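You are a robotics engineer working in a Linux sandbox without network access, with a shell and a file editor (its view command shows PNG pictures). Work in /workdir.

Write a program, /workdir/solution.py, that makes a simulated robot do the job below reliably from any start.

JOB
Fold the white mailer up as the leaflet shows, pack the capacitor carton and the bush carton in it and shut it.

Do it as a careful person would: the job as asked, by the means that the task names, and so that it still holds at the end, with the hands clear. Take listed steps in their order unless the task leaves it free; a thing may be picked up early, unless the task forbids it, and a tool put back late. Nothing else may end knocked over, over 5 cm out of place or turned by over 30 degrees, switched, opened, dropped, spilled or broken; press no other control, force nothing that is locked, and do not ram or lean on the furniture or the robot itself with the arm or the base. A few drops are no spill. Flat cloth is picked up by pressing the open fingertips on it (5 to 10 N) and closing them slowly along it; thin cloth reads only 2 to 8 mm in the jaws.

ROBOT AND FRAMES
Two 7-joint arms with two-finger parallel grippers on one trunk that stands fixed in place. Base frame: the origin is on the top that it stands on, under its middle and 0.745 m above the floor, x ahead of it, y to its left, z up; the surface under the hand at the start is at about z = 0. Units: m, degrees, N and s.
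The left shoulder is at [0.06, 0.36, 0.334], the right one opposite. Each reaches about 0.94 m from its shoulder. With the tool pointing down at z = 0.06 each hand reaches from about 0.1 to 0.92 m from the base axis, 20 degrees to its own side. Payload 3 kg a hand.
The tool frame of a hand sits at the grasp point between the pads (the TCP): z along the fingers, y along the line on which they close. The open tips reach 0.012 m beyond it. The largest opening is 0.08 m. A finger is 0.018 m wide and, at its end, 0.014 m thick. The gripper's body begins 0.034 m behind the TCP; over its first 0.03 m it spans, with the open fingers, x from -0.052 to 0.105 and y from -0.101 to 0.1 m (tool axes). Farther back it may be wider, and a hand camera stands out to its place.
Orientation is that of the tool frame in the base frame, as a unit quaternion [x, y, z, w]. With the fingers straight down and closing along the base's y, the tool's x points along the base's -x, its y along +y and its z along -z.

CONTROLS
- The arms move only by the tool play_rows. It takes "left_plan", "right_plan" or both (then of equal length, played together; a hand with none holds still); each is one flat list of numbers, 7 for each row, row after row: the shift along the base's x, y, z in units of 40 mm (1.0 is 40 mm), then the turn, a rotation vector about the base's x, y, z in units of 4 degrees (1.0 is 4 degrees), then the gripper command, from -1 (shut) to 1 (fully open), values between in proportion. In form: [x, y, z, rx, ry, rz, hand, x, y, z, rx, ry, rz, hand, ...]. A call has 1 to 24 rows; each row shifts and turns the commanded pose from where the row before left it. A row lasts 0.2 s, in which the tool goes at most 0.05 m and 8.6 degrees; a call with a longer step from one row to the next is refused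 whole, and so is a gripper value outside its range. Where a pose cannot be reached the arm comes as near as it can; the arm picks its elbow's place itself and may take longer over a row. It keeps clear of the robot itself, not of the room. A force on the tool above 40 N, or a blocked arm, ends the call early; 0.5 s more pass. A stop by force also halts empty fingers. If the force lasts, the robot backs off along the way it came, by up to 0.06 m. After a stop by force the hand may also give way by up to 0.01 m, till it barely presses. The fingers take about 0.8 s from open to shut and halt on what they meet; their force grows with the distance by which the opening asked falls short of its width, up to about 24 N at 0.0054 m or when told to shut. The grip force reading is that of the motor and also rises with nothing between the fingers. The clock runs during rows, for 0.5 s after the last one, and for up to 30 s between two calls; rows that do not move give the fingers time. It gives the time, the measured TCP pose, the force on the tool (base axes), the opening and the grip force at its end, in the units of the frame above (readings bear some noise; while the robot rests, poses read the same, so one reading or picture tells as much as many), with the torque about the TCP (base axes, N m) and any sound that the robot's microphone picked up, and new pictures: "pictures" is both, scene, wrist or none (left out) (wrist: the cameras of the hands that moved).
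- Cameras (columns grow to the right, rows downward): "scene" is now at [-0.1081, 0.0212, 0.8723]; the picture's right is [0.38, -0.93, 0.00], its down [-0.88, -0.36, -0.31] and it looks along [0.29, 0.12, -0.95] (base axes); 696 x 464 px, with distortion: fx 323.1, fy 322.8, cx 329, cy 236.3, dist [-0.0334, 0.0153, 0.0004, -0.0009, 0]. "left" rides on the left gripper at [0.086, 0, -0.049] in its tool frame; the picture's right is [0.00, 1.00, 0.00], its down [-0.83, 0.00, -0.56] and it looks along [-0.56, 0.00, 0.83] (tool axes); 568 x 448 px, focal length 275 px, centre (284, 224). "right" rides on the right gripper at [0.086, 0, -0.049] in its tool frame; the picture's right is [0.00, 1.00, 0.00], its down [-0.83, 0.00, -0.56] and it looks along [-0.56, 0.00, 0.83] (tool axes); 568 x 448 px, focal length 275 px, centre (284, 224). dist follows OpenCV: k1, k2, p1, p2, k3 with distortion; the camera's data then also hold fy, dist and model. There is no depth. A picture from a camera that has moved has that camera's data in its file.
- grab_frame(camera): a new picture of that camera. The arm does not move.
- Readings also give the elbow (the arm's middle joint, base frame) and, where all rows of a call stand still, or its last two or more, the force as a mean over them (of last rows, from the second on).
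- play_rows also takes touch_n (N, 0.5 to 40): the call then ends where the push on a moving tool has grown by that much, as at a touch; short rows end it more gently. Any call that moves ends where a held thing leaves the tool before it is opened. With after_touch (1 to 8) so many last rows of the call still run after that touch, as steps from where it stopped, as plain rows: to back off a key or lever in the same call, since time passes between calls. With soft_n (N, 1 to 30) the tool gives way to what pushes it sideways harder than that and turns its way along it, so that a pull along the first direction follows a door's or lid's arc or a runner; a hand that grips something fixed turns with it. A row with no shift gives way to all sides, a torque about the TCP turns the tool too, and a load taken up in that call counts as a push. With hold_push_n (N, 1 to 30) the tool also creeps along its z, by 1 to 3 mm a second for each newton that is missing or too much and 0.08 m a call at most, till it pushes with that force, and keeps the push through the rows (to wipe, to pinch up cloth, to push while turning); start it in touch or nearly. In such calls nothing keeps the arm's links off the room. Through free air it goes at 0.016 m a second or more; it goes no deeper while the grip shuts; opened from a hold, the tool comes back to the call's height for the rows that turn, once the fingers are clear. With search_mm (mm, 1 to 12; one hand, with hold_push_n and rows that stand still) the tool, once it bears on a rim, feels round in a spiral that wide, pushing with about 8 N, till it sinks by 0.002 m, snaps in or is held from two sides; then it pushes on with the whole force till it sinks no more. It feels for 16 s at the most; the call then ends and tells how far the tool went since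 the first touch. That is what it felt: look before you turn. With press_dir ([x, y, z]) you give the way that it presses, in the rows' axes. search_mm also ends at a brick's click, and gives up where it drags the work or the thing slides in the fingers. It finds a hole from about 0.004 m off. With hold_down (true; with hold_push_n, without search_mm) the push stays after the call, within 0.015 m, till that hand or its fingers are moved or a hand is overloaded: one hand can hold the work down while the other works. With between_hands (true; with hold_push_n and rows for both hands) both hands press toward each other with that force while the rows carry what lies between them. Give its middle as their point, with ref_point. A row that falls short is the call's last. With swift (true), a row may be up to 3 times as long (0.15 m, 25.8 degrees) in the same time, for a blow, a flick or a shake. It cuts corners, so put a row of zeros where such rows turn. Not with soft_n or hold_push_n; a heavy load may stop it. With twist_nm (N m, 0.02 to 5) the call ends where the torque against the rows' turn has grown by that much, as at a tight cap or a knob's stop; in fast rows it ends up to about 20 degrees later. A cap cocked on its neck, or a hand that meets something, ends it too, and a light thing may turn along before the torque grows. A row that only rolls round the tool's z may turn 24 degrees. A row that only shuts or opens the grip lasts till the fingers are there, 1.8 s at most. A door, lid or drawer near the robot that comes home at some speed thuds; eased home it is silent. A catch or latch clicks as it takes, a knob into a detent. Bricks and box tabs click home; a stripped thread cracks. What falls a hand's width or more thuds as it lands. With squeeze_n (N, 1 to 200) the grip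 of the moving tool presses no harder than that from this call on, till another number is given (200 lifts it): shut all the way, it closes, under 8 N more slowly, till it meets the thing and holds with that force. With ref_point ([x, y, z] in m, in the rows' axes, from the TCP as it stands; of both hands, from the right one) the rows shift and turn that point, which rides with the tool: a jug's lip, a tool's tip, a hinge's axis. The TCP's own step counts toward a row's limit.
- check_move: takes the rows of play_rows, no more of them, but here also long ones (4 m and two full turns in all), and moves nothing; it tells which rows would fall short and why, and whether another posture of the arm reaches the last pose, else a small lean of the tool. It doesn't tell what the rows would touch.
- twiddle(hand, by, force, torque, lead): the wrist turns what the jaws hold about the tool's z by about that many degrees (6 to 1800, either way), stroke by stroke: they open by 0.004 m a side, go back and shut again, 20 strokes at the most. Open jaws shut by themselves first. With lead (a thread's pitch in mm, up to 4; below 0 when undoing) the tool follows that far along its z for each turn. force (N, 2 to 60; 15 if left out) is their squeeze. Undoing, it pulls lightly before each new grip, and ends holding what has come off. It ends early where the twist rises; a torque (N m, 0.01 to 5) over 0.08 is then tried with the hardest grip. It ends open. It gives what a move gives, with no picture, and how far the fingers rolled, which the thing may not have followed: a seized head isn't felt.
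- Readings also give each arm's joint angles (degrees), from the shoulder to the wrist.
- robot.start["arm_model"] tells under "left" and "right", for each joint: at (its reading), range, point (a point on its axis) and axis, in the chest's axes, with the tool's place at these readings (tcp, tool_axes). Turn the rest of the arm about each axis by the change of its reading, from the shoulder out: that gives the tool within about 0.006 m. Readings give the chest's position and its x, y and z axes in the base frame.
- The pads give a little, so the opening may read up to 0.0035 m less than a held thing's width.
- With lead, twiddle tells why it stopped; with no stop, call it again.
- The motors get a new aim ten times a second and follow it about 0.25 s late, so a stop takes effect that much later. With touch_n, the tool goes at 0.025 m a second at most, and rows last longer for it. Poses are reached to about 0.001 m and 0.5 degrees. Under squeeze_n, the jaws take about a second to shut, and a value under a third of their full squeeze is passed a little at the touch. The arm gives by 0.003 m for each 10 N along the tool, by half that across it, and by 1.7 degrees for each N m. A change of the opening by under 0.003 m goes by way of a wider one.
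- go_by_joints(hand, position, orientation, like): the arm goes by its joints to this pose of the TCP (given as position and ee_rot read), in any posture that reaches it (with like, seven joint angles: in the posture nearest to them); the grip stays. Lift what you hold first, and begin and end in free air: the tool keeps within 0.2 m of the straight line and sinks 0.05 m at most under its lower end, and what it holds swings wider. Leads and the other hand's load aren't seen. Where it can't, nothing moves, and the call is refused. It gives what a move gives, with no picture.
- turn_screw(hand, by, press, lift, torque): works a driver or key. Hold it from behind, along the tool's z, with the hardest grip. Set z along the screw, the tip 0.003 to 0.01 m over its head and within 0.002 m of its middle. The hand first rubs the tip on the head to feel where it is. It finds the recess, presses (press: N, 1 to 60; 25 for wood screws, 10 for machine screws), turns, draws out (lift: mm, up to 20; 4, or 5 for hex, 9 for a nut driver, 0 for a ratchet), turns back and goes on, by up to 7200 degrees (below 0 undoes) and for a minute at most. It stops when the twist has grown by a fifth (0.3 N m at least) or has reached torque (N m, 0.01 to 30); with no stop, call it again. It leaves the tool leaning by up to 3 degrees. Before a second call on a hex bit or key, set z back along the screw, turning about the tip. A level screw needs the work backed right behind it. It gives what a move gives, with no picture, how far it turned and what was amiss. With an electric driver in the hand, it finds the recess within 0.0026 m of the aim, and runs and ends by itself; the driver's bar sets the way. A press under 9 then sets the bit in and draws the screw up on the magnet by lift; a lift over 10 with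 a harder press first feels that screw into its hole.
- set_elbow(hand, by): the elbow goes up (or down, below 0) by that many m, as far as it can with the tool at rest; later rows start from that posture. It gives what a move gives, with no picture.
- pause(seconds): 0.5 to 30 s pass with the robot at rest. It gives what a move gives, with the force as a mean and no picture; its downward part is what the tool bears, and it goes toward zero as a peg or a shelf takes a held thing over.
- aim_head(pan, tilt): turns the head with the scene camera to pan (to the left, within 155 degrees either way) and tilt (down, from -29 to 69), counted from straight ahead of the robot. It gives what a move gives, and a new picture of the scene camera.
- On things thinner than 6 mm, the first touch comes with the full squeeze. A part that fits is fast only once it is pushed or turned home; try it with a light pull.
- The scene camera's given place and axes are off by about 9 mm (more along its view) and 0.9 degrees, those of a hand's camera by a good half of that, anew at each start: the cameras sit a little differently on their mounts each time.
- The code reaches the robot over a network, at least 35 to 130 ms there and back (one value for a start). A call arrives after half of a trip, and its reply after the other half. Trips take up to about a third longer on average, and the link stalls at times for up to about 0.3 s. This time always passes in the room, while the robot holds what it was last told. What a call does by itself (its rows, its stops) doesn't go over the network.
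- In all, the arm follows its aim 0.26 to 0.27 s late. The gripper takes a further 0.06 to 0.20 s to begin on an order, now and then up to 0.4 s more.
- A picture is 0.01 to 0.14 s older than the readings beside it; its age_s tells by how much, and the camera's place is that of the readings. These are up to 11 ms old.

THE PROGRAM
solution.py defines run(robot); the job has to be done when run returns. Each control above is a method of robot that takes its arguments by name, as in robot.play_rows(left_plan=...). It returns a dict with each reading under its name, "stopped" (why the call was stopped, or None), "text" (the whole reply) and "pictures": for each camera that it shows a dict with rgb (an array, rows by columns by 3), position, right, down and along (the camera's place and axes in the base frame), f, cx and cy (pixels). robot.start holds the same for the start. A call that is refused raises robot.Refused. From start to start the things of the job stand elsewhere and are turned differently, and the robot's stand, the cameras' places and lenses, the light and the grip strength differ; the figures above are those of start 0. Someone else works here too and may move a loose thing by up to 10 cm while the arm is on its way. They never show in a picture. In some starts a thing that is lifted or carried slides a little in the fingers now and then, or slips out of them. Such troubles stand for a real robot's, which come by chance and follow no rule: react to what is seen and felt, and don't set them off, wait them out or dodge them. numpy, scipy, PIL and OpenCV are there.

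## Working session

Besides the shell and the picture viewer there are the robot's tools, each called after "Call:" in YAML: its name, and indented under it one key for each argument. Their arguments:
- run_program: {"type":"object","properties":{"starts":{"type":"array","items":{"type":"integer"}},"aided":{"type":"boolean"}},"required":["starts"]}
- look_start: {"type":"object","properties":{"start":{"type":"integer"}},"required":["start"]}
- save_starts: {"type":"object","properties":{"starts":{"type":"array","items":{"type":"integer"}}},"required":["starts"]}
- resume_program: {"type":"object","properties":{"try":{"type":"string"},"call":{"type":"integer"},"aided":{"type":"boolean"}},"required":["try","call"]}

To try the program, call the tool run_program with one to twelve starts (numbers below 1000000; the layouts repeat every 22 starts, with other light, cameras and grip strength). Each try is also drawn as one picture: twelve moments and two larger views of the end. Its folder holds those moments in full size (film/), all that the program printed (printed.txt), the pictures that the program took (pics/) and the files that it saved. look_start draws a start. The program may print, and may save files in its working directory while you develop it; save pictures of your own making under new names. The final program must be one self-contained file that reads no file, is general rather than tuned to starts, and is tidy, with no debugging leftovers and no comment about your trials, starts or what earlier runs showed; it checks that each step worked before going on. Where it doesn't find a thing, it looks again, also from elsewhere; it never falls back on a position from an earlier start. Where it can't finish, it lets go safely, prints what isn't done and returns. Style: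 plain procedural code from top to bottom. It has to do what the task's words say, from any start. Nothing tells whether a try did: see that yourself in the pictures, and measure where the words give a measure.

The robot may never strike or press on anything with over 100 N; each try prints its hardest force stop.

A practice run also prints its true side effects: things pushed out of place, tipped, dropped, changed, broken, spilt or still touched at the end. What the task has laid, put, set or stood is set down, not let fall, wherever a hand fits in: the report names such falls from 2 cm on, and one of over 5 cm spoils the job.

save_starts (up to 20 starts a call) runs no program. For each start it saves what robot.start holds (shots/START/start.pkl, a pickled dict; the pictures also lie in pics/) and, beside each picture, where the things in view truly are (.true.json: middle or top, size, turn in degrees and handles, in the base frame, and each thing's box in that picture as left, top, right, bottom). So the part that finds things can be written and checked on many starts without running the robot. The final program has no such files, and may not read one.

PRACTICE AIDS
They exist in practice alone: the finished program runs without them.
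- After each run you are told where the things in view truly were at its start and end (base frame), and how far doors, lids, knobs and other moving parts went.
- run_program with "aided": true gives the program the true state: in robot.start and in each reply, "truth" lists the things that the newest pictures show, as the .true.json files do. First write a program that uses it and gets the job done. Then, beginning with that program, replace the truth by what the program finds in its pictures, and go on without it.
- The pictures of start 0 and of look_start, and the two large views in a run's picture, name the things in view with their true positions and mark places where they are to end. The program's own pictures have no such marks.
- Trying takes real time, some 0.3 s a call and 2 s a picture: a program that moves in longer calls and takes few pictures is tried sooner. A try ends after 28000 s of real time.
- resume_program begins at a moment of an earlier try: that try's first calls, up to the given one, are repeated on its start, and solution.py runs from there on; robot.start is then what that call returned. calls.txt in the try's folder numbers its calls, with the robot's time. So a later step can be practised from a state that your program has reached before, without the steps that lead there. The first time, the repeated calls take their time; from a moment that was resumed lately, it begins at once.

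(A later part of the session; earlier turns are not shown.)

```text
truly, at the end (base frame, m): white mailer middle [0.191, -0.114, 0.002], turned 90.0 degrees; white mailer inside top [0.187, -0.114, 0.003], turned 90.0 degrees; bush carton middle [0.285, -0.61, 0.009], turned 132.0 degrees; mailer leaflet middle [0.502, -0.199, 0.133], turned -82.0 degrees; white mailer front wall middle [0.268, -0.114, 0.016], turned to 29.6 degrees (shut 90.0, open 0.0); white mailer right front ear middle [0.268, -0.006, 0.015], turned to 0.2 degrees (shut 90.0, open 0.0); white mailer left front ear middle [0.267, -0.222, 0.015], turned to 0.1 degrees (shut 90.0, open 0.0); white mailer right wall top middle [0.191, 0.037, 0.002], turned to 0.0 degrees (shut 90.0, open 0.0); white mailer right inner wall middle [0.191, 0.069, 0.002], turned to 0.0 degrees (shut 90.0, open 0.0); white mailer right outer wall middle [0.191, 0.004, 0.002], turned to 0.3 degrees (shut 90.0, open 0.0); white mailer left outer wall middle [0.19, -0.232, 0.002], turned to 0.0 degrees (shut 90.0, open 0.0); white mailer right back ear middle [0.11, -0.006, 0.002], turned to 0.3 degrees (shut 90.0, open 0.0); white mailer left wall top middle [0.19, -0.265, 0.002], turned to -0.0 degrees (shut 90.0, open 0.0); white mailer left inner wall middle [0.19, -0.297, 0.002], turned to -0.0 degrees (shut 90.0, open 0.0); white mailer back wall middle [0.108, -0.114, 0.002], turned to 0.0 degrees (shut 90.0, open 0.0); white mailer left back ear middle [0.11, -0.222, 0.002], turned to 0.1 degrees (shut 90.0, open 0.0)
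truly, parts that move: white mailer right front ear turns from 90 (shut) to 0 (open) degrees: -0 at the start, -0 to 0.2 on the way, 0.2 at the end; white mailer right inner wall turns from 90 (shut) to 0 (open) degrees: 0 at the start, 0 to 0 on the way, 0 at the end; white mailer right wall top turns from 90 (shut) to 0 (open) degrees: 0 at the start, 0 to 0 on the way, 0 at the end; white mailer right outer wall turns from 90 (shut) to 0 (open) degrees: -0 at the start, -0 to 0.3 on the way, 0.3 at the end; white mailer left front ear turns from 90 (shut) to 0 (open) degrees: -0 at the start, -0 to 0.1 on the way, 0.1 at the end; white mailer front wall turns from 90 (shut) to 0 (open) degrees: 0 at the start, 0 to 64.3 on the way, 29.6 at the end; white mailer left inner wall turns from 90 (shut) to 0 (open) degrees: 0 at the start, 0 to 0 on the way, -0 at the end; white mailer left wall top turns from 90 (shut) to 0 (open) degrees: 0 at the start, 0 to 0 on the way, -0 at the end
While raising the front wall: stopped in row 2 (left hand): the force on the tool passed its limit at 40 N (the readings are from after the stop); the commanded
While raising the front wall: stopped in row 3 (right hand): the force on the tool passed its limit at 47 N (the readings are from after the stop) (hand on the 
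While raising the front wall: stopped in row 3 (right hand): the force on the tool passed its limit at 40 N (the readings are from after the stop) (hand on the 
While raising the front wall: stopped in row 3 (right hand): the force on the tool passed its limit at 40 N (the readings are from after the stop) (hand on the 
Not done: raising the front wall, creasing the back wall, raising the back wall, folding the left ears, raising the left wall, rolling the left wall in, folding

start 25: the program ran to its end; ended at 1167 s after 730 calls; force stops 1, the hardest at 40 N; side effects: none; picture: runs/128_start25/film.png
truly, at the start (base frame, m): white mailer middle [0.186, -0.076, 0.002], turned 162.0 degrees; capacitor carton middle [0.096, 0.127, 0.009], turned 58.0 degrees; white mailer inside top [0.185, -0.08, 0.003], turned 162.0 degrees; bush carton middle [0.183, 0.126, 0.009], turned 136.0 degrees; mailer leaflet middle [0.519, -0.118, 0.133], turned -93.0 degrees; green shorts middle [0.601, 0.265, 0.031], its own corners (two of the hem, then the upper outer ends) [[0.638, 0.234, 0.001], [0.675, 0.331, 0.002], [0.484, 0.33, 0.002], [0.559, 0.211, 0.002]], the middle of its top edge [0.5, 0.178, 0.001], 22% lying open; white mailer left inner wall middle [0.361, -0.132, 0.002], turned to 0.0 degrees (shut 90.0, open 0.0); white mailer left wall top middle [0.33, -0.122, 0.002], turned to 0.0 degrees (shut 90.0, open 0.0); yellow t-shirt middle [0.311, 0.308, 0.032], its own corners (two of the hem, then the upper outer ends) [[0.29, 0.365, 0.001], [0.337, 0.315, 0.001], [0.301, 0.202, 0.004], [0.275, 0.28, 0.001]], the middle of its top edge [0.278, 0.293, 0.059], 18% lying open; white mailer left outer wall middle [0.299, -0.112, 0.002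], turned to -0.0 degrees (shut 90.0, open 0.0); white mailer left front ear middle [0.314, -0.032, 0.002], turned to -0.0 degrees (shut 90.0, open 0.0); white mailer left back ear middle [0.265, -0.186, 0.002], turned to 0.0 degrees (shut 90.0, open 0.0)
truly, at the end (base frame, m): white mailer middle [0.115, 0.005, 0.002], turned 99.0 degrees; capacitor carton middle [0.126, -0.03, 0.012], turned -170.0 degrees; white mailer inside top [0.111, 0.004, 0.003], turned 99.0 degrees; bush carton middle [0.117, 0.032, 0.012], turned -171.0 degrees; white mailer left wall top middle [0.129, -0.079, 0.061], turned to 83.4 degrees (shut 90.0, open 0.0); white mailer left front ear middle [0.161, -0.074, 0.032], turned to 89.4 degrees (shut 90.0, open 0.0); white mailer left lid wing middle [0.126, -0.068, 0.038], turned to 98.9 degrees (shut 90.0, open 0.0); white mailer left inner wall middle [0.128, -0.075, 0.032], turned to 95.9 degrees (shut 90.0, open 0.0); white mailer left outer wall middle [0.129, -0.082, 0.031], turned to 89.6 degrees (shut 90.0, open 0.0); white mailer front wall middle [0.17, 0.014, 0.031], turned to 83.5 degrees (shut 90.0, open 0.0); white mailer tuck flap middle [0.164, 0.013, 0.032], turned to 88.9 degrees (shut 90.0, open 0.0); white mailer lid middle [0.115, 0.005, 0.059], turned to 90.3 degrees (shut 90.0, open 0.0); white mailer back wall middle [0.064, -0.003, 0.031], turned to 91.3 degrees (shut 90.0, open 0.0); white mailer right wall top middle [0.101, 0.089, 0.061], turned to 85.0 degrees (shut 90.0, open 0.0); white mailer right lid wing middle [0.103, 0.077, 0.038], turned to 99.1 degrees (shut 90.0, open 0.0); white mailer right front ear middle [0.134, 0.094, 0.032], turned to 89.4 degrees (shut 90.0, open 0.0)
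truly, parts that move: white mailer left inner wall turns from 90 (shut) to 0 (open) degrees: 0 at the start, 0 to 128.2 on the way, 95.9 at the end; white mailer left wall top turns from 90 (shut) to 0 (open) degrees: 0 at the start, -2.6 to 87.3 on the way, 83.4 at the end; white mailer left outer wall turns from 90 (shut) to 0 (open) degrees: -0 at the start, -0 to 90.4 on the way, 89.6 at the end; white mailer left front ear turns from 90 (shut) to 0 (open) degrees: -0 at the start, -1.1 to 152.2 on the way, 89.4 at the end; white mailer left back ear turns from 90 (shut) to 0 (open) degrees: 0 at the start, 0 to 155.9 on the way, 89.5 at the end; white mailer left lid wing turns from 90 (shut) to 0 (open) degrees: 0 at the start, -9.7 to 172 on the way, 98.9 at the end; white mailer front wall turns from 90 (shut) to 0 (open) degrees: 0 at the start, 0 to 126.1 on the way, 83.5 at the end; white mailer right front ear turns from 90 (shut) to 0 (open) degrees: -0 at the start, -0 to 156.6 on the way, 89.4 at the end
While packing the bush carton: the bush carton is not seen where it was
The mailer is folded, packed and shut.

start 30: the program ran to its end; ended at 1126 s after 660 calls; force stops 0; side effects: none; picture: runs/128_start30/film.png
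truly, at the start (base frame, m): white mailer middle [0.209, -0.199, 0.002], turned 100.0 degrees; capacitor carton middle [0.313, -0.525, 0.009], turned -157.0 degrees; white mailer inside top [0.205, -0.2, 0.003], turned 100.0 degrees; bush carton middle [0.312, -0.661, 0.009], turned -179.0 degrees; yellow t-shirt middle [0.039, -0.658, 0.032], its own corners (two of the hem, then the upper outer ends) [[0.06, -0.715, 0.001], [0.013, -0.665, 0.001], [0.049, -0.552, 0.004], [0.075, -0.63, 0.001]], the middle of its top edge [0.072, -0.643, 0.059], 18% lying open; switch base leaflet middle [-0.229, -1.012, 0.468], turned 90.0 degrees; green shorts middle [-0.251, -0.614, 0.031], its own corners (two of the hem, then the upper outer ends) [[-0.288, -0.583, 0.001], [-0.325, -0.68, 0.002], [-0.134, -0.68, 0.002], [-0.209, -0.561, 0.002]], the middle of its top edge [-0.15, -0.528, 0.001], 22% lying open
truly, at the end (base frame, m): white mailer middle [0.115, 0.005, 0.002], turned 101.0 degrees; capacitor carton middle [0.129, -0.026, 0.012], turned 11.0 degrees; white mailer inside top [0.111, 0.004, 0.003], turned 101.0 degrees; bush carton middle [0.11, 0.033, 0.012], turned 12.0 degrees; white mailer left wall top middle [0.131, -0.079, 0.061], turned to 83.4 degrees (shut 90.0, open 0.0); white mailer left front ear middle [0.164, -0.072, 0.032], turned to 89.4 degrees (shut 90.0, open 0.0); white mailer left lid wing middle [0.129, -0.067, 0.038], turned to 98.6 degrees (shut 90.0, open 0.0); white mailer left inner wall middle [0.131, -0.075, 0.032], turned to 95.9 degrees (shut 90.0, open 0.0); white mailer left outer wall middle [0.132, -0.082, 0.031], turned to 89.6 degrees (shut 90.0, open 0.0); white mailer lid middle [0.115, 0.005, 0.06], turned to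 89.8 degrees (shut 90.0, open 0.0); white mailer tuck flap middle [0.164, 0.015, 0.033], turned to 89.4 degrees (shut 90.0, open 0.0); white mailer front wall middle [0.17, 0.016, 0.031], turned to 83.0 degrees (shut 90.0, open 0.0); white mailer back wall middle [0.064, -0.005, 0.031], turned to 91.3 degrees (shut 90.0, open 0.0); white mailer right wall top middle [0.098, 0.089, 0.061], turned to 83.7 degrees (shut 90.0, open 0.0); white mailer right lid wing middle [0.1, 0.077, 0.038], turned to 99.2 degrees (shut 90.0, open 0.0); white mailer right front ear middle [0.131, 0.095, 0.032], turned to 89.4 degrees (shut 90.0, open 0.0)
truly, parts that move: white mailer left inner wall turns from 90 (shut) to 0 (open) degrees: 0 at the start, 0 to 125.6 on the way, 95.9 at the end; white mailer left wall top turns from 90 (shut) to 0 (open) degrees: 0 at the start, -0.6 to 87 on the way, 83.4 at the end; white mailer left outer wall turns from 90 (shut) to 0 (open) degrees: -0 at the start, -0 to 90.4 on the way, 89.6 at the end; white mailer front wall turns from 90 (shut) to 0 (open) degrees: 0 at the start, 0 to 125.8 on the way, 83 at the end; white mailer right front ear turns from 90 (shut) to 0 (open) degrees: -0 at the start, -0 to 154.2 on the way, 89.4 at the end; white mailer left front ear turns from 90 (shut) to 0 (open) degrees: -0 at the start, -0 to 156.5 on the way, 89.4 at the end; white mailer right outer wall turns from 90 (shut) to 0 (open) degrees: -0 at the start, -0 to 90.4 on the way, 89.5 at the end; white mailer right wall top turns from 90 (shut) to 0 (open) degrees: 0 at the start, -2.2 to 88.1 on the way, 83.7 at the end
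While packing the capacitor carton: the capacitor carton is not seen where it was
While packing the bush carton: stopped (right hand): the held thing left the tool; the commanded pose is now the measured one
The mailer is folded, packed and shut.

start 45: the program ran to its end; ended at 1270 s after 769 calls; force stops 0; side effects: none; picture: runs/128_start45/film.png
truly, at the start (base frame, m): white mailer middle [0.283, -0.33, 0.002], turned 123.0 degrees; capacitor carton middle [0.134, -0.583, 0.009], turned -54.0 degrees; white mailer inside top [0.28, -0.332, 0.003], turned 123.0 degrees; bush carton middle [0.171, -0.707, 0.009], turned 13.0 degrees; yellow t-shirt middle [0.039, -0.758, 0.032], its own corners (two of the hem, then the upper outer ends) [[0.06, -0.815, 0.001], [0.013, -0.765, 0.001], [0.049, -0.652, 0.004], [0.075, -0.73, 0.001]], the middle of its top edge [0.072, -0.743, 0.059], 18% lying open; green shorts middle [-0.251, -0.714, 0.031], its own corners (two of the hem, then the upper outer ends) [[-0.288, -0.683, 0.001], [-0.325, -0.78, 0.002], [-0.134, -0.78, 0.002], [-0.209, -0.661, 0.002]], the middle of its top edge [-0.15, -0.628, 0.001], 22% lying open; white mailer left lid wing middle [0.199, -0.5, 0.002], turned to 0.0 degrees (shut 90.0, open 0.0); patterned pencil case middle [0.796, 0.167, -0.017], turned -90.0 degrees; white mailer tuck flap middle [0.082, -0.459, 0.002], turned to -0.0 degrees (shut 90.0, open 0.0); white mailer right front ear middle [0.293, -0.195, 0.002], turned to -0.0 degrees (shut 90.0, open 0.0); white mailer front wall middle [0.352, -0.286, 0.002], turned to 0.0 degrees (shut 90.0, open 0.0); white mailer lid middle [0.147, -0.417, 0.002], turned to -0.0 degrees (shut 90.0, open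 0.0)
truly, at the end (base frame, m): white mailer middle [0.115, 0.006, 0.002], turned 101.0 degrees; capacitor carton middle [0.13, -0.027, 0.012], turned -170.0 degrees; white mailer inside top [0.111, 0.005, 0.003], turned 101.0 degrees; bush carton middle [0.118, 0.033, 0.012], turned -169.0 degrees; white mailer left wall top middle [0.131, -0.078, 0.061], turned to 86.0 degrees (shut 90.0, open 0.0); white mailer left front ear middle [0.163, -0.072, 0.032], turned to 89.4 degrees (shut 90.0, open 0.0); white mailer left lid wing middle [0.129, -0.067, 0.039], turned to 99.0 degrees (shut 90.0, open 0.0); white mailer left inner wall middle [0.13, -0.074, 0.032], turned to 93.3 degrees (shut 90.0, open 0.0); white mailer left outer wall middle [0.131, -0.081, 0.031], turned to 89.5 degrees (shut 90.0, open 0.0); white mailer tuck flap middle [0.164, 0.015, 0.034], turned to 89.8 degrees (shut 90.0, open 0.0); white mailer lid middle [0.115, 0.006, 0.06], turned to 89.2 degrees (shut 90.0, open 0.0); white mailer front wall middle [0.17, 0.016, 0.031], turned to 83.6 degrees (shut 90.0, open 0.0); white mailer back wall middle [0.064, -0.004, 0.031], turned to 91.3 degrees (shut 90.0, open 0.0); white mailer right wall top middle [0.099, 0.09, 0.061], turned to 86.4 degrees (shut 90.0, open 0.0); white mailer right lid wing middle [0.101, 0.078, 0.039], turned to 99.3 degrees (shut 90.0, open 0.0); white mailer right front ear middle [0.131, 0.095, 0.032], turned to 89.4 degrees (shut 90.0, open 0.0)
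truly, parts that move: white mailer left lid wing turns from 90 (shut) to 0 (open) degrees: 0 at the start, -8.3 to 172 on the way, 99 at the end; white mailer tuck flap turns from 90 (shut) to 0 (open) degrees: -0 at the start, -0.3 to 113.1 on the way, 89.8 at the end; white mailer right front ear turns from 90 (shut) to 0 (open) degrees: -0 at the start, -0 to 158.5 on the way, 89.4 at the end; white mailer front wall turns from 90 (shut) to 0 (open) degrees: 0 at the start, 0 to 124 on the way, 83.6 at the end; white mailer lid turns from 90 (shut) to 0 (open) degrees: -0 at the start, -6.4 to 89.2 on the way, 89.2 at the end; white mailer left back ear turns from 90 (shut) to 0 (open) degrees: 0 at the start, -0.1 to 153.7 on the way, 89.5 at the end; white mailer left inner wall turns from 90 (shut) to 0 (open) degrees: 0 at the start, 0 to 128.9 on the way, 93.3 at the end; white mailer left wall top turns from 90 (shut) to 0 (open) degrees: 0 at the start, -1.1 to 89.2 on the way, 86 at the end
While placing the blank: out of reach
While drawing back the left hand: stopped in row 6 (left hand): the arm was blocked; the commanded pose is now the measured one
While placing the blank: out of reach
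While drawing back the left hand: stopped in row 6 (left hand): the arm was blocked (forearm on something outside); the commanded pose is now the measured one
While placing the blank: out of reach
While drawing back the left hand: stopped in row 6 (left hand): the arm was blocked (forearm on something outside); the commanded pose is now the measured one
The mailer is folded, packed and shut.

start 9: the program ran to its end; ended at 123 s after 153 calls; force stops 0; side effects: none; picture: runs/128_start9/film.png
truly, at the start (base frame, m): white mailer middle [0.198, -0.287, 0.002], turned 93.0 degrees; capacitor carton middle [0.329, -0.519, 0.009], turned 109.0 degrees; white mailer inside top [0.194, -0.287, 0.003], turned 93.0 degrees; bush carton middle [0.195, -0.678, 0.009], turned -143.0 degrees; yellow t-shirt middle [0.039, -0.658, 0.032], its own corners (two of the hem, then the upper outer ends) [[0.06, -0.715, 0.001], [0.013, -0.665, 0.001], [0.049, -0.552, 0.004], [0.075, -0.63, 0.001]], the middle of its top edge [0.072, -0.643, 0.059], 18% lying open; switch base leaflet middle [-0.229, -1.012, 0.468], turned 90.0 degrees; white mailer right front ear middle [0.273, -0.176, 0.002], turned to -0.0 degrees (shut 90.0, open 0.0); white mailer front wall middle [0.279, -0.284, 0.002], turned to 0.0 degrees (shut 90.0, open 0.0); green shorts middle [-0.251, -0.614, 0.031], its own corners (two of the hem, then the upper outer ends) [[-0.288, -0.583, 0.001], [-0.325, -0.68, 0.002], [-0.134, -0.68, 0.002], [-0.209, -0.561, 0.002]], the middle of its top edge [-0.15, -0.528, 0.001], 22% lying open
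truly, at the end (base frame, m): white mailer middle [0.198, -0.287, 0.002], turned 93.0 degrees; capacitor carton middle [0.329, -0.519, 0.009], turned 109.0 degrees; white mailer inside top [0.194, -0.287, 0.003], turned 93.0 degrees; bush carton middle [0.195, -0.678, 0.009], turned -143.0 degrees; white mailer right inner wall middle [0.19, -0.104, 0.002], turned to 0.0 degrees (shut 90.0, open 0.0); white mailer right wall top middle [0.191, -0.137, 0.002], turned to 0.0 degrees (shut 90.0, open 0.0); white mailer right front ear middle [0.273, -0.176, 0.002], turned to -0.0 degrees (shut 90.0, open 0.0); white mailer right outer wall middle [0.193, -0.169, 0.002], turned to -0.0 degrees (shut 90.0, open 0.0); white mailer right back ear middle [0.112, -0.183, 0.002], turned to 0.0 degrees (shut 90.0, open 0.0); white mailer right lid wing middle [0.031, -0.196, 0.002], turned to 0.0 degrees (shut 90.0, open 0.0); white mailer front wall middle [0.279, -0.284, 0.002], turned to 0.0 degrees (shut 90.0, open 0.0); white mailer back wall middle [0.116, -0.291, 0.002], turned to -0.0 degrees (shut 90.0, open 0.0)
truly, parts that move: white mailer right front ear turns from 90 (shut) to 0 (open) degrees: -0 at the start, -0 to -0 on the way, -0 at the end; white mailer front wall turns from 90 (shut) to 0 (open) degrees: 0 at the start, 0 to 0 on the way, 0 at the end; white mailer left inner wall turns from 90 (shut) to 0 (open) degrees: 0 at the start, 0 to 0 on the way, 0 at the end; white mailer left wall top turns from 90 (shut) to 0 (open) degrees: 0 at the start, 0 to 0 on the way, 0 at the end; white mailer left outer wall turns from 90 (shut) to 0 (open) degrees: -0 at the start, -0 to -0 on the way, -0 at the end; white mailer left front ear turns from 90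 (shut) to 0 (open) degrees: -0 at the start, -0 to -0 on the way, -0 at the end; white mailer left back ear turns from 90 (shut) to 0 (open) degrees: 0 at the start, 0 to 0 on the way, 0 at the end; white mailer right inner wall turns from 90 (shut) to 0 (open) degrees: 0 at the start, 0 to 0 on the way, 0 at the end
While placing the blank: stopped in row 1 (left hand): the arm was blocked (forearm on something outside); the commanded pose is now the measured one
While placing the blank: stopped in row 1 (left hand): the arm was blocked (forearm on something outside); the commanded pose is now the measured one
While placing the blank: stopped in row 1 (left hand): the arm was blocked (forearm on something outside); the commanded pose is now the measured one
While placing the blank: stopped in row 1 (left hand): the arm was blocked (forearm on something outside); the commanded pose is now the measured one
Not done: placing the blank, measuring the right camera, raising the front wall, creasing the back wall, raising the back wall, folding the left ears, raising t

start 10: the program ran to its end; ended at 183 s after 151 calls; force stops 1, the hardest at 40 N; side effects: none; picture: runs/128_start10/film.png
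truly, at the start (base frame, m): white mailer middle [0.234, -0.22, 0.002], turned 116.0 degrees; capacitor carton middle [0.28, -0.698, 0.009], turned -171.0 degrees; white mailer inside top [0.231, -0.222, 0.003], turned 116.0 degrees; bush carton middle [0.238, -0.57, 0.009], turned -155.0 degrees; white mailer front wall middle [0.307, -0.184, 0.002], turned to 0.0 degrees (shut 90.0, open 0.0); white mailer left front ear middle [0.354, -0.281, 0.002], turned to -0.0 degrees (shut 90.0, open 0.0); white mailer left inner wall middle [0.315, -0.384, 0.002], turned to 0.0 degrees (shut 90.0, open 0.0); white mailer right front ear middle [0.258, -0.088, 0.002], turned to -0.0 degrees (shut 90.0, open 0.0); white mailer left wall top middle [0.301, -0.355, 0.002], turned to 0.0 degrees (shut 90.0, open 0.0); white mailer left outer wall middle [0.287, -0.326, 0.002], turned to -0.0 degrees (shut 90.0, open 0.0); white mailer left back ear middle [0.21, -0.353, 0.002], turned to 0.0 degrees (shut 90.0, open 0.0); white mailer right outer wall middle [0.182, -0.114, 0.002], turned to -0.0 degrees (shut 90.0, open 0.0); white mailer right wall top middle [0.167, -0.085, 0.002], turned to 0.0 degrees (shut 90.0, open 0.0)
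truly, at the end (base frame, m): white mailer middle [0.204, -0.111, 0.002], turned 96.0 degrees; white mailer inside top [0.2, -0.111, 0.003], turned 96.0 degrees; white mailer front wall middle [0.271, -0.104, 0.027], turned to 60.4 degrees (shut 90.0, open 0.0); white mailer right front ear middle [0.259, 0.003, 0.026], turned to 0.1 degrees (shut 90.0, open 0.0); white mailer left front ear middle [0.281, -0.211, 0.026], turned to 0.0 degrees (shut 90.0, open 0.0); white mailer right wall top middle [0.188, 0.039, 0.002], turned to -0.0 degrees (shut 90.0, open 0.0); white mailer right outer wall middle [0.192, 0.007, 0.002], turned to 0.1 degrees (shut 90.0, open 0.0); white mailer right inner wall middle [0.185, 0.071, 0.002], turned to -0.0 degrees (shut 90.0, open 0.0); white mailer left outer wall middle [0.216, -0.228, 0.002], turned to 0.0 degrees (shut 90.0, open 0.0); white mailer left wall top middle [0.22, -0.261, 0.002], turned to -0.0 degrees (shut 90.0, open 0.0); white mailer right back ear middle [0.113, -0.012, 0.002], turned to 0.1 degrees (shut 90.0, open 0.0); white mailer left inner wall middle [0.223, -0.293, 0.002], turned to -0.0 degrees (shut 90.0, open 0.0); white mailer left back ear middle [0.135, -0.226, 0.002], turned to 0.0 degrees (shut 90.0, open 0.0); white mailer back wall middle [0.122, -0.119, 0.002], turned to -0.0 degrees (shut 90.0, open 0.0); white mailer right lid wing middle [0.032, -0.03, 0.002], turned to 0.1 degrees (shut 90.0, open 0.0); white mailer lid middle [0.042, -0.128, 0.002], turned to 0.0 degrees (shut 90.0, open 0.0)
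truly, parts that move: white mailer front wall turns from 90 (shut) to 0 (open) degrees: 0 at the start, 0 to 115.9 on the way, 60.4 at the end; white mailer left front ear turns from 90 (shut) to 0 (open) degrees: -0 at the start, -0 to 0.1 on the way, 0 at the end; white mailer left inner wall turns from 90 (shut) to 0 (open) degrees: 0 at the start, 0 to 0 on the way, -0 at the end; white mailer right front ear turns from 90 (shut) to 0 (open) degrees: -0 at the start, -0 to 0.1 on the way, 0.1 at the end; white mailer left wall top turns from 90 (shut) to 0 (open) degrees: 0 at the start, 0 to 0 on the way, -0 at the end; white mailer left outer wall turns from 90 (shut) to 0 (open) degrees: -0 at the start, -0 to -0 on the way, 0 at the end; white mailer left back ear turns from 90 (shut) to 0 (open) degrees: 0 at the start, 0 to 0 on the way, 0 at the end; white mailer right outer wall turns from 90 (shut) to 0 (open) degrees: -0 at the start, -0 to 0.1 on the way, 0.1 at the end
While raising the front wall: stopped in row 7 (left hand): the arm was blocked (forearm on something outside); the commanded pose is now the measured one
While raising the front wall: out of reach
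While raising the front wall: out of reach
While raising the front wall: stopped in row 3 (left hand): the force on the tool passed its limit at 40 N (the readings are from after the stop) (hand on the o
Not done: raising the front wall, creasing the back wall, raising the back wall, folding the left ears, raising the left wall, rolling the left wall in, folding

start 13: the program ran to its end; ended at 1109 s after 676 calls; force stops 0; side effects: none; picture: runs/128_start13/film.png
truly, at the start (base frame, m): white mailer middle [0.221, -0.276, 0.002], turned 61.0 degrees; capacitor carton middle [0.145, -0.562, 0.009], turned 86.0 degrees; white mailer inside top [0.218, -0.274, 0.003], turned 61.0 degrees; bush carton middle [0.279, -0.517, 0.009], turned -139.0 degrees; yellow t-shirt middle [-0.011, -0.708, 0.032], its own corners (two of the hem, then the upper outer ends) [[0.01, -0.765, 0.001], [-0.037, -0.715, 0.001], [-0.001, -0.602, 0.004], [0.025, -0.68, 0.001]], the middle of its top edge [0.022, -0.693, 0.059], 18% lying open; white mailer right inner wall middle [0.309, -0.115, 0.002], turned to 0.0 degrees (shut 90.0, open 0.0); white mailer right wall top middle [0.293, -0.144, 0.002], turned to 0.0 degrees (shut 90.0, open 0.0); white mailer right front ear middle [0.344, -0.22, 0.002], turned to -0.0 degrees (shut 90.0, open 0.0); white mailer right outer wall middle [0.278, -0.172, 0.002], turned to -0.0 degrees (shut 90.0, open 0.0); white mailer right back ear middle [0.202, -0.143, 0.002], turned to 0.0 degrees (shut 90.0, open 0.0); white mailer left inner wall middle [0.134, -0.437, 0.002], turned to 0.0 degrees (shut 90.0, open 0.0); white mailer front wall middle [0.293, -0.315, 0.002], turned to 0.0 degrees (shut 90.0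, open 0.0); green shorts middle [-0.301, -0.664, 0.031], its own corners (two of the hem, then the upper outer ends) [[-0.338, -0.633, 0.001], [-0.375, -0.73, 0.002], [-0.184, -0.73, 0.002], [-0.259, -0.611, 0.002]], the middle of its top edge [-0.2, -0.578, 0.001], 22% lying open
truly, at the end (base frame, m): white mailer middle [0.115, 0.009, 0.002], turned 102.0 degrees; capacitor carton middle [0.131, -0.019, 0.012], turned 13.0 degrees; white mailer inside top [0.111, 0.008, 0.003], turned 102.0 degrees; bush carton middle [0.118, 0.04, 0.012], turned 13.0 degrees; white mailer left wall top middle [0.133, -0.074, 0.061], turned to 80.8 degrees (shut 90.0, open 0.0); white mailer left front ear middle [0.165, -0.067, 0.032], turned to 89.4 degrees (shut 90.0, open 0.0); white mailer left lid wing middle [0.13, -0.063, 0.038], turned to 99.1 degrees (shut 90.0, open 0.0); white mailer left inner wall middle [0.132, -0.07, 0.033], turned to 98.4 degrees (shut 90.0, open 0.0); white mailer left outer wall middle [0.134, -0.077, 0.031], turned to 89.6 degrees (shut 90.0, open 0.0); white mailer lid middle [0.115, 0.009, 0.059], turned to 90.3 degrees (shut 90.0, open 0.0); white mailer front wall middle [0.169, 0.021, 0.031], turned to 83.5 degrees (shut 90.0, open 0.0); white mailer tuck flap middle [0.164, 0.02, 0.032], turned to 88.9 degrees (shut 90.0, open 0.0); white mailer left back ear middle [0.105, -0.08, 0.029], turned to 89.5 degrees (shut 90.0, open 0.0); white mailer back wall middle [0.064, -0.002, 0.031], turned to 91.3 degrees (shut 90.0, open 0.0); white mailer right wall top middle [0.097, 0.092, 0.061], turned to 86.2 degrees (shut 90.0, open 0.0); white mailer right lid wing middle [0.099, 0.081, 0.038], turned to 99.1 degrees (shut 90.0, open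 0.0)
truly, parts that move: white mailer right inner wall turns from 90 (shut) to 0 (open) degrees: 0 at the start, 0 to 127.1 on the way, 92.7 at the end; white mailer right wall top turns from 90 (shut) to 0 (open) degrees: 0 at the start, -2.2 to 89.1 on the way, 86.2 at the end; white mailer right front ear turns from 90 (shut) to 0 (open) degrees: -0 at the start, -0 to 155.5 on the way, 89.4 at the end; white mailer right outer wall turns from 90 (shut) to 0 (open) degrees: -0 at the start, -0.4 to 90.5 on the way, 89.5 at the end; white mailer right back ear turns from 90 (shut) to 0 (open) degrees: 0 at the start, 0 to 144.6 on the way, 89.4 at the end; white mailer left inner wall turns from 90 (shut) to 0 (open) degrees: 0 at the start, 0 to 128.6 on the way, 98.4 at the end; white mailer front wall turns from 90 (shut) to 0 (open) degrees: 0 at the start, 0 to 126.6 on the way, 83.5 at the end; white mailer left wall top turns from 90 (shut) to 0 (open) degrees: 0 at the start, -2.3 to 84.4 on the way, 80.8 at the end
The mailer is folded, packed and shut.

start 15: the program ran to its end; ended at 1110 s after 670 calls; force stops 1, the hardest at 40 N; side effects: none; picture: runs/128_start15/film.png
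truly, at the start (base frame, m): white mailer middle [0.279, -0.248, 0.002], turned 66.0 degrees; capacitor carton middle [0.313, -0.474, 0.009], turned 36.0 degrees; white mailer inside top [0.276, -0.246, 0.003], turned 66.0 degrees; bush carton middle [0.214, -0.675, 0.009], turned 173.0 degrees; white mailer right front ear middle [0.397, -0.182, 0.002], turned to -0.0 degrees (shut 90.0, open 0.0); white mailer right inner wall middle [0.354, -0.08, 0.002], turned to 0.0 degrees (shut 90.0, open 0.0); white mailer left front ear middle [0.309, -0.379, 0.002], turned to -0.0 degrees (shut 90.0, open 0.0); white mailer right wall top middle [0.341, -0.11, 0.002], turned to 0.0 degrees (shut 90.0, open 0.0); white mailer front wall middle [0.354, -0.281, 0.002], turned to 0.0 degrees (shut 90.0, open 0.0); white mailer right outer wall middle [0.327, -0.14, 0.002], turned to -0.0 degrees (shut 90.0, open 0.0); white mailer left outer wall middle [0.231, -0.355, 0.002], turned to -0.0 degrees (shut 90.0, open 0.0); white mailer left back ear middle [0.162, -0.314, 0.002], turned to 0.0 degrees (shut 90.0, open 0.0); white mailer right back ear middle [0.25, -0.116, 0.002], turned to 0.0 degrees (shut 90.0, open 0.0); white mailer back wall middle [0.204, -0.214, 0.002], turned to -0.0 degrees (shut 90.0, open 0.0)
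truly, at the end (base frame, m): white mailer middle [0.115, 0.007, 0.002], turned 100.0 degrees; capacitor carton middle [0.128, -0.026, 0.012], turned -172.0 degrees; white mailer inside top [0.111, 0.006, 0.003], turned 100.0 degrees; bush carton middle [0.115, 0.035, 0.012], turned 10.0 degrees; white mailer left wall top middle [0.13, -0.077, 0.061], turned to 79.8 degrees (shut 90.0, open 0.0); white mailer left front ear middle [0.162, -0.071, 0.032], turned to 89.4 degrees (shut 90.0, open 0.0); white mailer left lid wing middle [0.128, -0.065, 0.038], turned to 99.1 degrees (shut 90.0, open 0.0); white mailer left inner wall middle [0.129, -0.073, 0.033], turned to 99.4 degrees (shut 90.0, open 0.0); white mailer left outer wall middle [0.131, -0.08, 0.031], turned to 89.6 degrees (shut 90.0, open 0.0); white mailer lid middle [0.115, 0.007, 0.059], turned to 90.0 degrees (shut 90.0, open 0.0); white mailer tuck flap middle [0.164, 0.016, 0.032], turned to 89.2 degrees (shut 90.0, open 0.0); white mailer front wall middle [0.17, 0.017, 0.031], turned to 83.3 degrees (shut 90.0, open 0.0); white mailer left back ear middle [0.102, -0.082, 0.029], turned to 89.5 degrees (shut 90.0, open 0.0); white mailer back wall middle [0.064, -0.002, 0.031], turned to 91.3 degrees (shut 90.0, open 0.0); white mailer right wall top middle [0.1, 0.091, 0.061], turned to 79.9 degrees (shut 90.0, open 0.0); white mailer right lid wing middle [0.101, 0.079, 0.038], turned to 99.1 degrees (shut 90.0, open 0.0)
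truly, parts that move: white mailer right front ear turns from 90 (shut) to 0 (open) degrees: -0 at the start, -0 to 158.3 on the way, 89.4 at the end; white mailer right inner wall turns from 90 (shut) to 0 (open) degrees: 0 at the start, 0 to 128.1 on the way, 99.1 at the end; white mailer left front ear turns from 90 (shut) to 0 (open) degrees: -0 at the start, -0 to 151.9 on the way, 89.4 at the end; white mailer right wall top turns from 90 (shut) to 0 (open) degrees: 0 at the start, -2.6 to 83 on the way, 79.9 at the end; white mailer front wall turns from 90 (shut) to 0 (open) degrees: 0 at the start, 0 to 125.4 on the way, 83.3 at the end; white mailer right outer wall turns from 90 (shut) to 0 (open) degrees: -0 at the start, -0.1 to 90.6 on the way, 89.6 at the end; white mailer left outer wall turns from 90 (shut) to 0 (open) degrees: -0 at the start, -0 to 90.5 on the way, 89.6 at the end; white mailer left back ear turns from 90 (shut) to 0 (open) degrees: 0 at the start, 0 to 156.4 on the way, 89.5 at the end
While folding the left ears: stopped (right hand): the force on the tool passed its limit at 40 N (the readings are from after the stop); the commanded pose is 
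The mailer is folded, packed and shut.

start 17: the program ran to its end; ended at 120 s after 165 calls; force stops 0; side effects: none; picture: runs/128_start17/film.png
truly, at the start (base frame, m): white mailer middle [0.231, -0.269, 0.002], turned 119.0 degrees; capacitor carton middle [0.282, -0.594, 0.009], turned 35.0 degrees; white mailer inside top [0.228, -0.27, 0.003], turned 119.0 degrees; bush carton middle [0.251, -0.683, 0.009], turned 106.0 degrees; yellow t-shirt middle [-0.011, -0.708, 0.032], its own corners (two of the hem, then the upper outer ends) [[0.01, -0.765, 0.001], [-0.037, -0.715, 0.001], [-0.001, -0.602, 0.004], [0.025, -0.68, 0.001]], the middle of its top edge [0.022, -0.693, 0.059], 18% lying open; white mailer front wall middle [0.303, -0.229, 0.002], turned to 0.0 degrees (shut 90.0, open 0.0); white mailer right front ear middle [0.25, -0.135, 0.002], turned to -0.0 degrees (shut 90.0, open 0.0); white mailer left front ear middle [0.354, -0.324, 0.002], turned to -0.0 degrees (shut 90.0, open 0.0); switch base leaflet middle [-0.279, -1.062, 0.468], turned 90.0 degrees
truly, at the end (base frame, m): white mailer middle [0.231, -0.269, 0.002], turned 119.0 degrees; capacitor carton middle [0.282, -0.594, 0.009], turned 35.0 degrees; white mailer inside top [0.228, -0.27, 0.003], turned 119.0 degrees; white mailer right front ear middle [0.25, -0.135, 0.002], turned to -0.0 degrees (shut 90.0, open 0.0); white mailer right inner wall middle [0.143, -0.108, 0.002], turned to 0.0 degrees (shut 90.0, open 0.0); white mailer right wall top middle [0.158, -0.136, 0.002], turned to 0.0 degrees (shut 90.0, open 0.0); white mailer right outer wall middle [0.174, -0.165, 0.002], turned to -0.0 degrees (shut 90.0, open 0.0);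 white mailer front wall middle [0.303, -0.229, 0.002], turned to 0.0 degrees (shut 90.0, open 0.0); white mailer right back ear middle [0.109, -0.213, 0.002], turned to 0.0 degrees (shut 90.0, open 0.0); white mailer back wall middle [0.159, -0.308, 0.002], turned to -0.0 degrees (shut 90.0, open 0.0); white mailer right lid wing middle [0.041, -0.261, 0.002], turned to 0.0 degrees (shut 90.0, open 0.0)
truly, parts that move: white mailer front wall turns from 90 (shut) to 0 (open) degrees: 0 at the start, 0 to 0 on the way, 0 at the end; white mailer right front ear turns from 90 (shut) to 0 (open) degrees: -0 at the start, -0 to -0 on the way, -0 at the end; white mailer left front ear turns from 90 (shut) to 0 (open) degrees: -0 at the start, -0 to -0 on the way, -0 at the end; white mailer left lid wing turns from 90 (shut) to 0 (open) degrees: 0 at the start, 0 to 0 on the way, 0 at the end; white mailer left back ear turns from 90 (shut) to 0 (open) degrees: 0 at the start, 0 to 0 on the way, 0 at the end; white mailer left inner wall turns from 90 (shut) to 0 (open) degrees: 0 at the start, 0 to 0 on the way, 0 at the end; white mailer left wall top turns from 90 (shut) to 0 (open) degrees: 0 at the start, 0 to 0 on the way, 0 at the end; white mailer left outer wall turns from 90 (shut) to 0 (open) degrees: -0 at the start, -0 to -0 on the way, -0 at the end
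While placing the blank: stopped in row 1 (left hand): the arm was blocked (forearm on something outside); the commanded pose is now the measured one
While placing the blank: stopped in row 1 (left hand): the arm was blocked (forearm on something outside); the commanded pose is now the measured one
While placing the blank: stopped in row 1 (left hand): the arm was blocked (forearm on something outside); the commanded pose is now the measured one
While placing the blank: stopped in row 1 (left hand): the arm was blocked (forearm on something outside); the commanded pose is now the measured one
Not done: placing the blank, measuring the right camera, raising the front wall, creasing the back wall, raising the back wall, folding the left ears, raising t

start 18: the program ran to its end; ended at 793 s after 508 calls; force stops 0; side effects: none; picture: runs/128_start18/film.png
truly, at the start (base frame, m): white mailer middle [0.211, -0.292, 0.002], turned 78.0 degrees; capacitor carton middle [0.172, -0.611, 0.009], turned -172.0 degrees; white mailer inside top [0.207, -0.292, 0.003], turned 78.0 degrees; bush carton middle [0.182, -0.751, 0.009], turned -14.0 degrees; yellow t-shirt middle [-0.011, -0.708, 0.032], its own corners (two of the hem, then the upper outer ends) [[0.01, -0.765, 0.001], [-0.037, -0.715, 0.001], [-0.001, -0.602, 0.004], [0.025, -0.68, 0.001]], the middle of its top edge [0.022, -0.693, 0.059], 18% lying open; white mailer right inner wall middle [0.25, -0.113, 0.002], turned to 0.0 degrees (shut 90.0, open 0.0); white mailer right front ear middle [0.313, -0.204, 0.002], turned to -0.0 degrees (shut 90.0, open 0.0); white mailer right wall top middle [0.243, -0.145, 0.002], turned to 0.0 degrees (shut 90.0, open 0.0); white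 mailer right outer wall middle [0.236, -0.177, 0.002], turned to -0.0 degrees (shut 90.0, open 0.0); white mailer left inner wall middle [0.172, -0.471, 0.002], turned to 0.0 degrees (shut 90.0, open 0.0); white mailer left wall top middle [0.179, -0.44, 0.002], turned to 0.0 degrees (shut 90.0, open 0.0); patterned pencil case middle [0.746, 0.217, -0.017], turned -90.0 degrees; white mailer front wall middle [0.291, -0.31, 0.002], turned to 0.0 degrees (shut 90.0, open 0.0)
truly, at the end (base frame, m): white mailer middle [0.24, -0.056, 0.002], turned 41.0 degrees; capacitor carton middle [0.172, -0.611, 0.009], turned -172.0 degrees; white mailer inside top [0.237, -0.053, 0.003], turned 41.0 degrees; bush carton middle [0.182, -0.751, 0.009], turned -14.0 degrees; white mailer tuck flap middle [0.193, -0.002, 0.187], turned to -0.0 degrees (shut 90.0, open 0.0); white mailer front wall middle [0.275, -0.098, 0.031], turned to 85.6 degrees (shut 90.0, open 0.0); white mailer right wall top middle [0.304, -0.001, 0.061], turned to 79.2 degrees (shut 90.0, open 0.0); white mailer lid middle [0.198, -0.008, 0.111], turned to -0.5 degrees (shut 90.0, open 0.0); white mailer right front ear middle [0.325, -0.025, 0.031], turned to 89.4 degrees (shut 90.0, open 0.0); white mailer left wall top middle [0.175, -0.112, 0.061], turned to 83.5 degrees (shut 90.0, open 0.0); white mailer right lid wing middle [0.273, 0.057, 0.111], turned to -0.6 degrees (shut 90.0, open 0.0); white mailer left front ear middle [0.196, -0.136, 0.031], turned to 89.4 degrees (shut 90.0, open 0.0); white mailer right inner wall middle [0.302, -0.003, 0.033], turned to 100.0 degrees (shut 90.0, open 0.0); white mailer right outer wall middle [0.307, 0.001, 0.031], turned to 89.6 degrees (shut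 90.0, open 0.0); white mailer left lid wing middle [0.123, -0.072, 0.111], turned to -1.2 degrees (shut 90.0, open 0.0); white mailer left inner wall middle [0.178, -0.109, 0.032], turned to 95.7 degrees (shut 90.0, open 0.0)
truly, parts that move: white mailer right inner wall turns from 90 (shut) to 0 (open) degrees: 0 at the start, 0 to 129.3 on the way, 100 at the end; white mailer right front ear turns from 90 (shut) to 0 (open) degrees: -0 at the start, -0 to 155.8 on the way, 89.4 at the end; white mailer right wall top turns from 90 (shut) to 0 (open) degrees: 0 at the start, -2.2 to 82.2 on the way, 79.2 at the end; white mailer right outer wall turns from 90 (shut) to 0 (open) degrees: -0 at the start, -0.1 to 90.5 on the way, 89.6 at the end; white mailer left inner wall turns from 90 (shut) to 0 (open) degrees: 0 at the start, 0 to 128.6 on the way, 95.7 at the end; white mailer left wall top turns from 90 (shut) to 0 (open) degrees: 0 at the start, -1.9 to 83.7 on the way, 83.5 at the end; white mailer front wall turns from 90 (shut) to 0 (open) degrees: 0 at the start, 0 to 124.4 on the way, 85.6 at the end; white mailer left outer wall turns from 90 (shut) to 0 (open) degrees: -0 at the start, -0.3 to 90.5 on the way, 89.5 at the end
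While packing the capacitor carton: out of reach
While packing the capacitor carton: out of reach
While packing the capacitor carton: out of reach
While packing the capacitor carton: out of reach
Not done: packing the capacitor carton, packing the bush carton, folding the right wing, folding the left wing, folding the tuck flap, drawing the mailer near,
```

```bash
cd /workdir; for r in 4 9 17 45; do echo == $r; awk '/^[0-9]+ [a-z]/{n=$1} n==3' runs/128_start$r/log.txt | grep -v "TROUBLE r" | sed -e 's/\[ */[/g; s/  */ /g; s/\. / /g; s/\.\]/]/g; s/left hand out of reach, approached as far as the arm can/OOR/' | cut -c1-170 | head -$([ $r = 4 ] && echo 36 || echo 16); done; cat tx.py
```

```text
== 4
3 placing the blank t 115.3 box [131.8 -85.9 181.4]
 v18l m0.84/489 e[0.1 -0.3 0.3] p0
 slot None 0 14 [132.1 -86.3 181.3]
 v19l m0.85/697 e[0.3 0.6 0 ] p32
 slot (1, 1) 4 12 [109.3 -117.4 153 ]
 v20l m0.70/301 e[-1.6 -2.3 -0.2] p1
 slot l 0,87,8 F 1,-1,9 w0 @109,-119,153 t0 J 103,35,-12,124,120,23,42 
 v21l m0.83/589 e[0.3 0.5 -0.1] p1
 slot None 0 12 [109.3 -117.5 152.9]
 v22l m0.86/615 e[0.8 0 -0.3] p33
 slot (1, 1) 10 10 [76.8 -132 123.7]
 v23l m0.70/303 e[-2.2 -2 -0.5] p1
 slot l -0,86,8 F 1,0,9 w0 @77,-133,124 t0 J 79,34,14,126,89,21,38 
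 v24l m0.85/600 e[0.8 0.3 -0.3] p1
 slot None 0 10 [76.8 -132.7 123.7]
 !! ["OOR: row 3 (row 3: the arm would meet the robot's body; short by 0.009 m and 2.0 degrees)"]
While placing the blank: out of reach
 TROUBLE l -147,-199,2 F 0,-0,0 w0 @72,-135,118 t0 J 72,50,2,94,-4,32,11 
 !! ["OOR: row 1 (row 1: the arm would meet the robot's body; short by 0.01 m and 0.0 degrees)"]
While drawing back the left hand: out of reach
 !! ["OOR: row 1 (row 1: the arm would meet the robot's body; short by 0.014 m and 0.0 degrees)"]
While drawing back the left hand: out of reach
3 placing the blank t 230.6 box [76.8 -132.7 83.7]
 v25l m0.84/568 e[0.5 -0.2 0 ] p32
 slot (1, 1) 9 9 [69.5 -134.2 116 ]
 v26l m0.72/318 e[-2.6 -1.4 0.1] p0
 slot l -1,86,8 F 2,-1,9 w0 @69,-136,116 t0 J 81,33,13,127,82,24,39 
 v27l m0.85/570 e[0.3 0.2 -0.1] p0
 slot None 0 9 [69.3 -133.8 115.9]
 hop refused left [254 -298 60 116 -2 4 0] [74 42 -0 98 -1 36 10] it found no way there; nothing moved
 !! ["OOR: row 2 (row 2: the arm would meet the robot's body; short by 0.012 m and 4.0 degrees)"]
While placing the blank: out of reach
 TROUBLE l -180,-92,75 F 0,-0,0 w0 @69,-134,116 t0 J 78,34,-4,110,3,33,-6 
3 placing the blank t 275.4 box [69.3 -133.8 115.9]
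 v28l m0.85/564 e[0.1 -0 -0.1] p0
 slot (1, 1) 9 9 [69.1 -134 115.9]
== 9
3 placing the blank t 34.4 box [199 -287.9 2.5]
 v12l m0.83/580 e[1 -0.2 -0.6] p1
 slot None 0 5 [199 -287.2 2.4]
 hop refused left [228 -280 118 68 1 0 0] [75 36 -1 98 1 46 -38] it found no way there; nothing moved
 !! ['the left forearm leant on something, up to 94 N', 'stopped in row 1 (left hand): the arm was blocked (forearm on something outside); the commanded pose is now the m
While placing the blank: stopped in row 1 (left hand): the arm was blocked (forearm on something outside); the commanded pose is now the measured one
 TROUBLE l 80,25,132 F 1,1,-0 w0 @198,-287,3 t0 J 21,53,61,100,-53,60,-34 
3 placing the blank t 55.0 box [199 -287.2 2.4]
 v13l m0.84/586 e[1.2 -0.4 -0.5] p1
 slot None 0 5 [199.2 -287.4 2.5]
 hop refused left [228 -280 118 68 1 0 0] [72 36 3 98 -2 47 -36] it found no way there; nothing moved
 !! ['the left forearm leant on something, up to 69 N', 'stopped in row 1 (left hand): the arm was blocked (forearm on something outside); the commanded pose is now the m
While placing the blank: stopped in row 1 (left hand): the arm was blocked (forearm on something outside); the commanded pose is now the measured one
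 TROUBLE l 80,27,131 F 0,0,-0 w0 @198,-287,3 t0 J 21,52,60,100,-53,61,-35 
3 placing the blank t 77.5 box [199.2 -287.4 2.5]
 v14l m0.84/587 e[1.1 -0.2 -0.5] p1
== 17
3 placing the blank t 34.6 box [231.8 -268.7 28.7]
 v12l m0.84/658 e[1 0.7 -0.4] p1
 slot None 0 6 [232 -268.3 28.6]
 hop refused left [245 -302 110 92 1 1 0] [73 46 0 80 1 53 -15] it found no way there; nothing moved
 !! ['the left forearm leant on something, up to 229 N', 'stopped in row 1 (left hand): the arm was blocked (forearm on something outside); the commanded pose is now the 
While placing the blank: stopped in row 1 (left hand): the arm was blocked (forearm on something outside); the commanded pose is now the measured one
 TROUBLE l 30,-22,125 F -1,-0,1 w0 @231,-269,29 t0 J 38,42,40,99,-33,51,-21 
3 placing the blank t 55.4 box [232 -268.3 28.6]
 v13l m0.85/664 e[1.2 0.8 -0.3] p1
 slot None 0 6 [232.2 -268.2 28.7]
 hop refused left [245 -302 110 92 1 1 0] [71 46 2 80 -1 53 -14] it found no way there; nothing moved
 !! ['the left forearm leant on something, up to 65 N', 'stopped in row 1 (left hand): the arm was blocked (forearm on something outside); the commanded pose is now the m
While placing the blank: stopped in row 1 (left hand): the arm was blocked (forearm on something outside); the commanded pose is now the measured one
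 TROUBLE l 37,-23,123 F 0,-0,-1 w0 @231,-269,29 t0 J 38,42,39,99,-33,51,-22 
3 placing the blank t 77.3 box [232.2 -268.2 28.7]
 v14l m0.85/656 e[1.1 0.8 -0.3] p1
== 45
3 placing the blank t 40.1 box [284.8 -329.5 32.6]
 v12l m0.85/670 e[1.4 0.6 -0.4] p2
 slot (1, 1) 8 8 [284.4 -329.4 32.6]
 v13l m0.84/440 e[-0.1 2.2 -0.4] p1
 slot l -0,86,8 F -0,-0,7 w0 @284,-330,33 t0 J 74,68,-6,56,13,91,9 
 v14l m0.85/666 e[0.5 0.1 -0.2] p1
 slot None 0 8 [283.5 -329.9 32.8]
 hop refused left [269 -399 100 117 1 1 0] [73 61 0 55 1 63 10] it found no way there; nothing moved
 !! ['OOR: row 6 (row 6: the arm would meet the other arm; short by 0.012 m and 6.0 degrees)']
While placing the blank: out of reach
 TROUBLE l -68,-54,96 F 0,1,-0 w0 @283,-330,33 t0 J 51,82,66,44,-65,79,38 
 hop refused left [256 -362 134 121 2 1 40] [58 62 44 64 -43 70 26] it found no way there; nothing moved
 !! ['the left forearm leant on something, up to 38 N', 'stopped in row 6 (left hand): the arm was blocked; the commanded pose is now the measured one']
While drawing back the left hand: stopped in row 6 (left hand): the arm was blocked; the commanded pose is now the measured one
3 placing the blank t 88.8 box [283.5 -329.9 32.8]
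 v15l m0.85/661 e[0.8 -0.2 -0.2] p0
#!/usr/bin/env python3
import sys,glob,re
d=sorted(glob.glob('/workdir/runs/'+sys.argv[1]+'*'))[0]; t0,t1=float(sys.argv[2]),float(sys.argv[3]); hands=sys.argv[4] if len(sys.argv)>4 else 'lr'
for b in open(d+'/texts.txt').read().split('\n====\n'):
    m=re.search(r'time_s: ([\d.]+)',b)
    if not m or not t0<=float(m.group(1))<=t1: continue
    g=lambda k:(re.search(k+r': (.*)',b) or [0,'[]'])[1]
    I=lambda k,s=1:','.join(f'{v*s:.0f}' for v in eval(g(k)))
    o=m.group(1)
    for h in ('left','right'):
        if h[0] in hands: o+=f" | {h[0]} {I(h+'_position',1000)} F{I(h+'_ft_force')} J{I(h+'_joint angles')} E{I(h+'_elbow',1000)}"
    print(o,' '.join(l[:70] for l in b.split('\n') if any(w in l for w in ('short','leant','heard','stopped'))))
```

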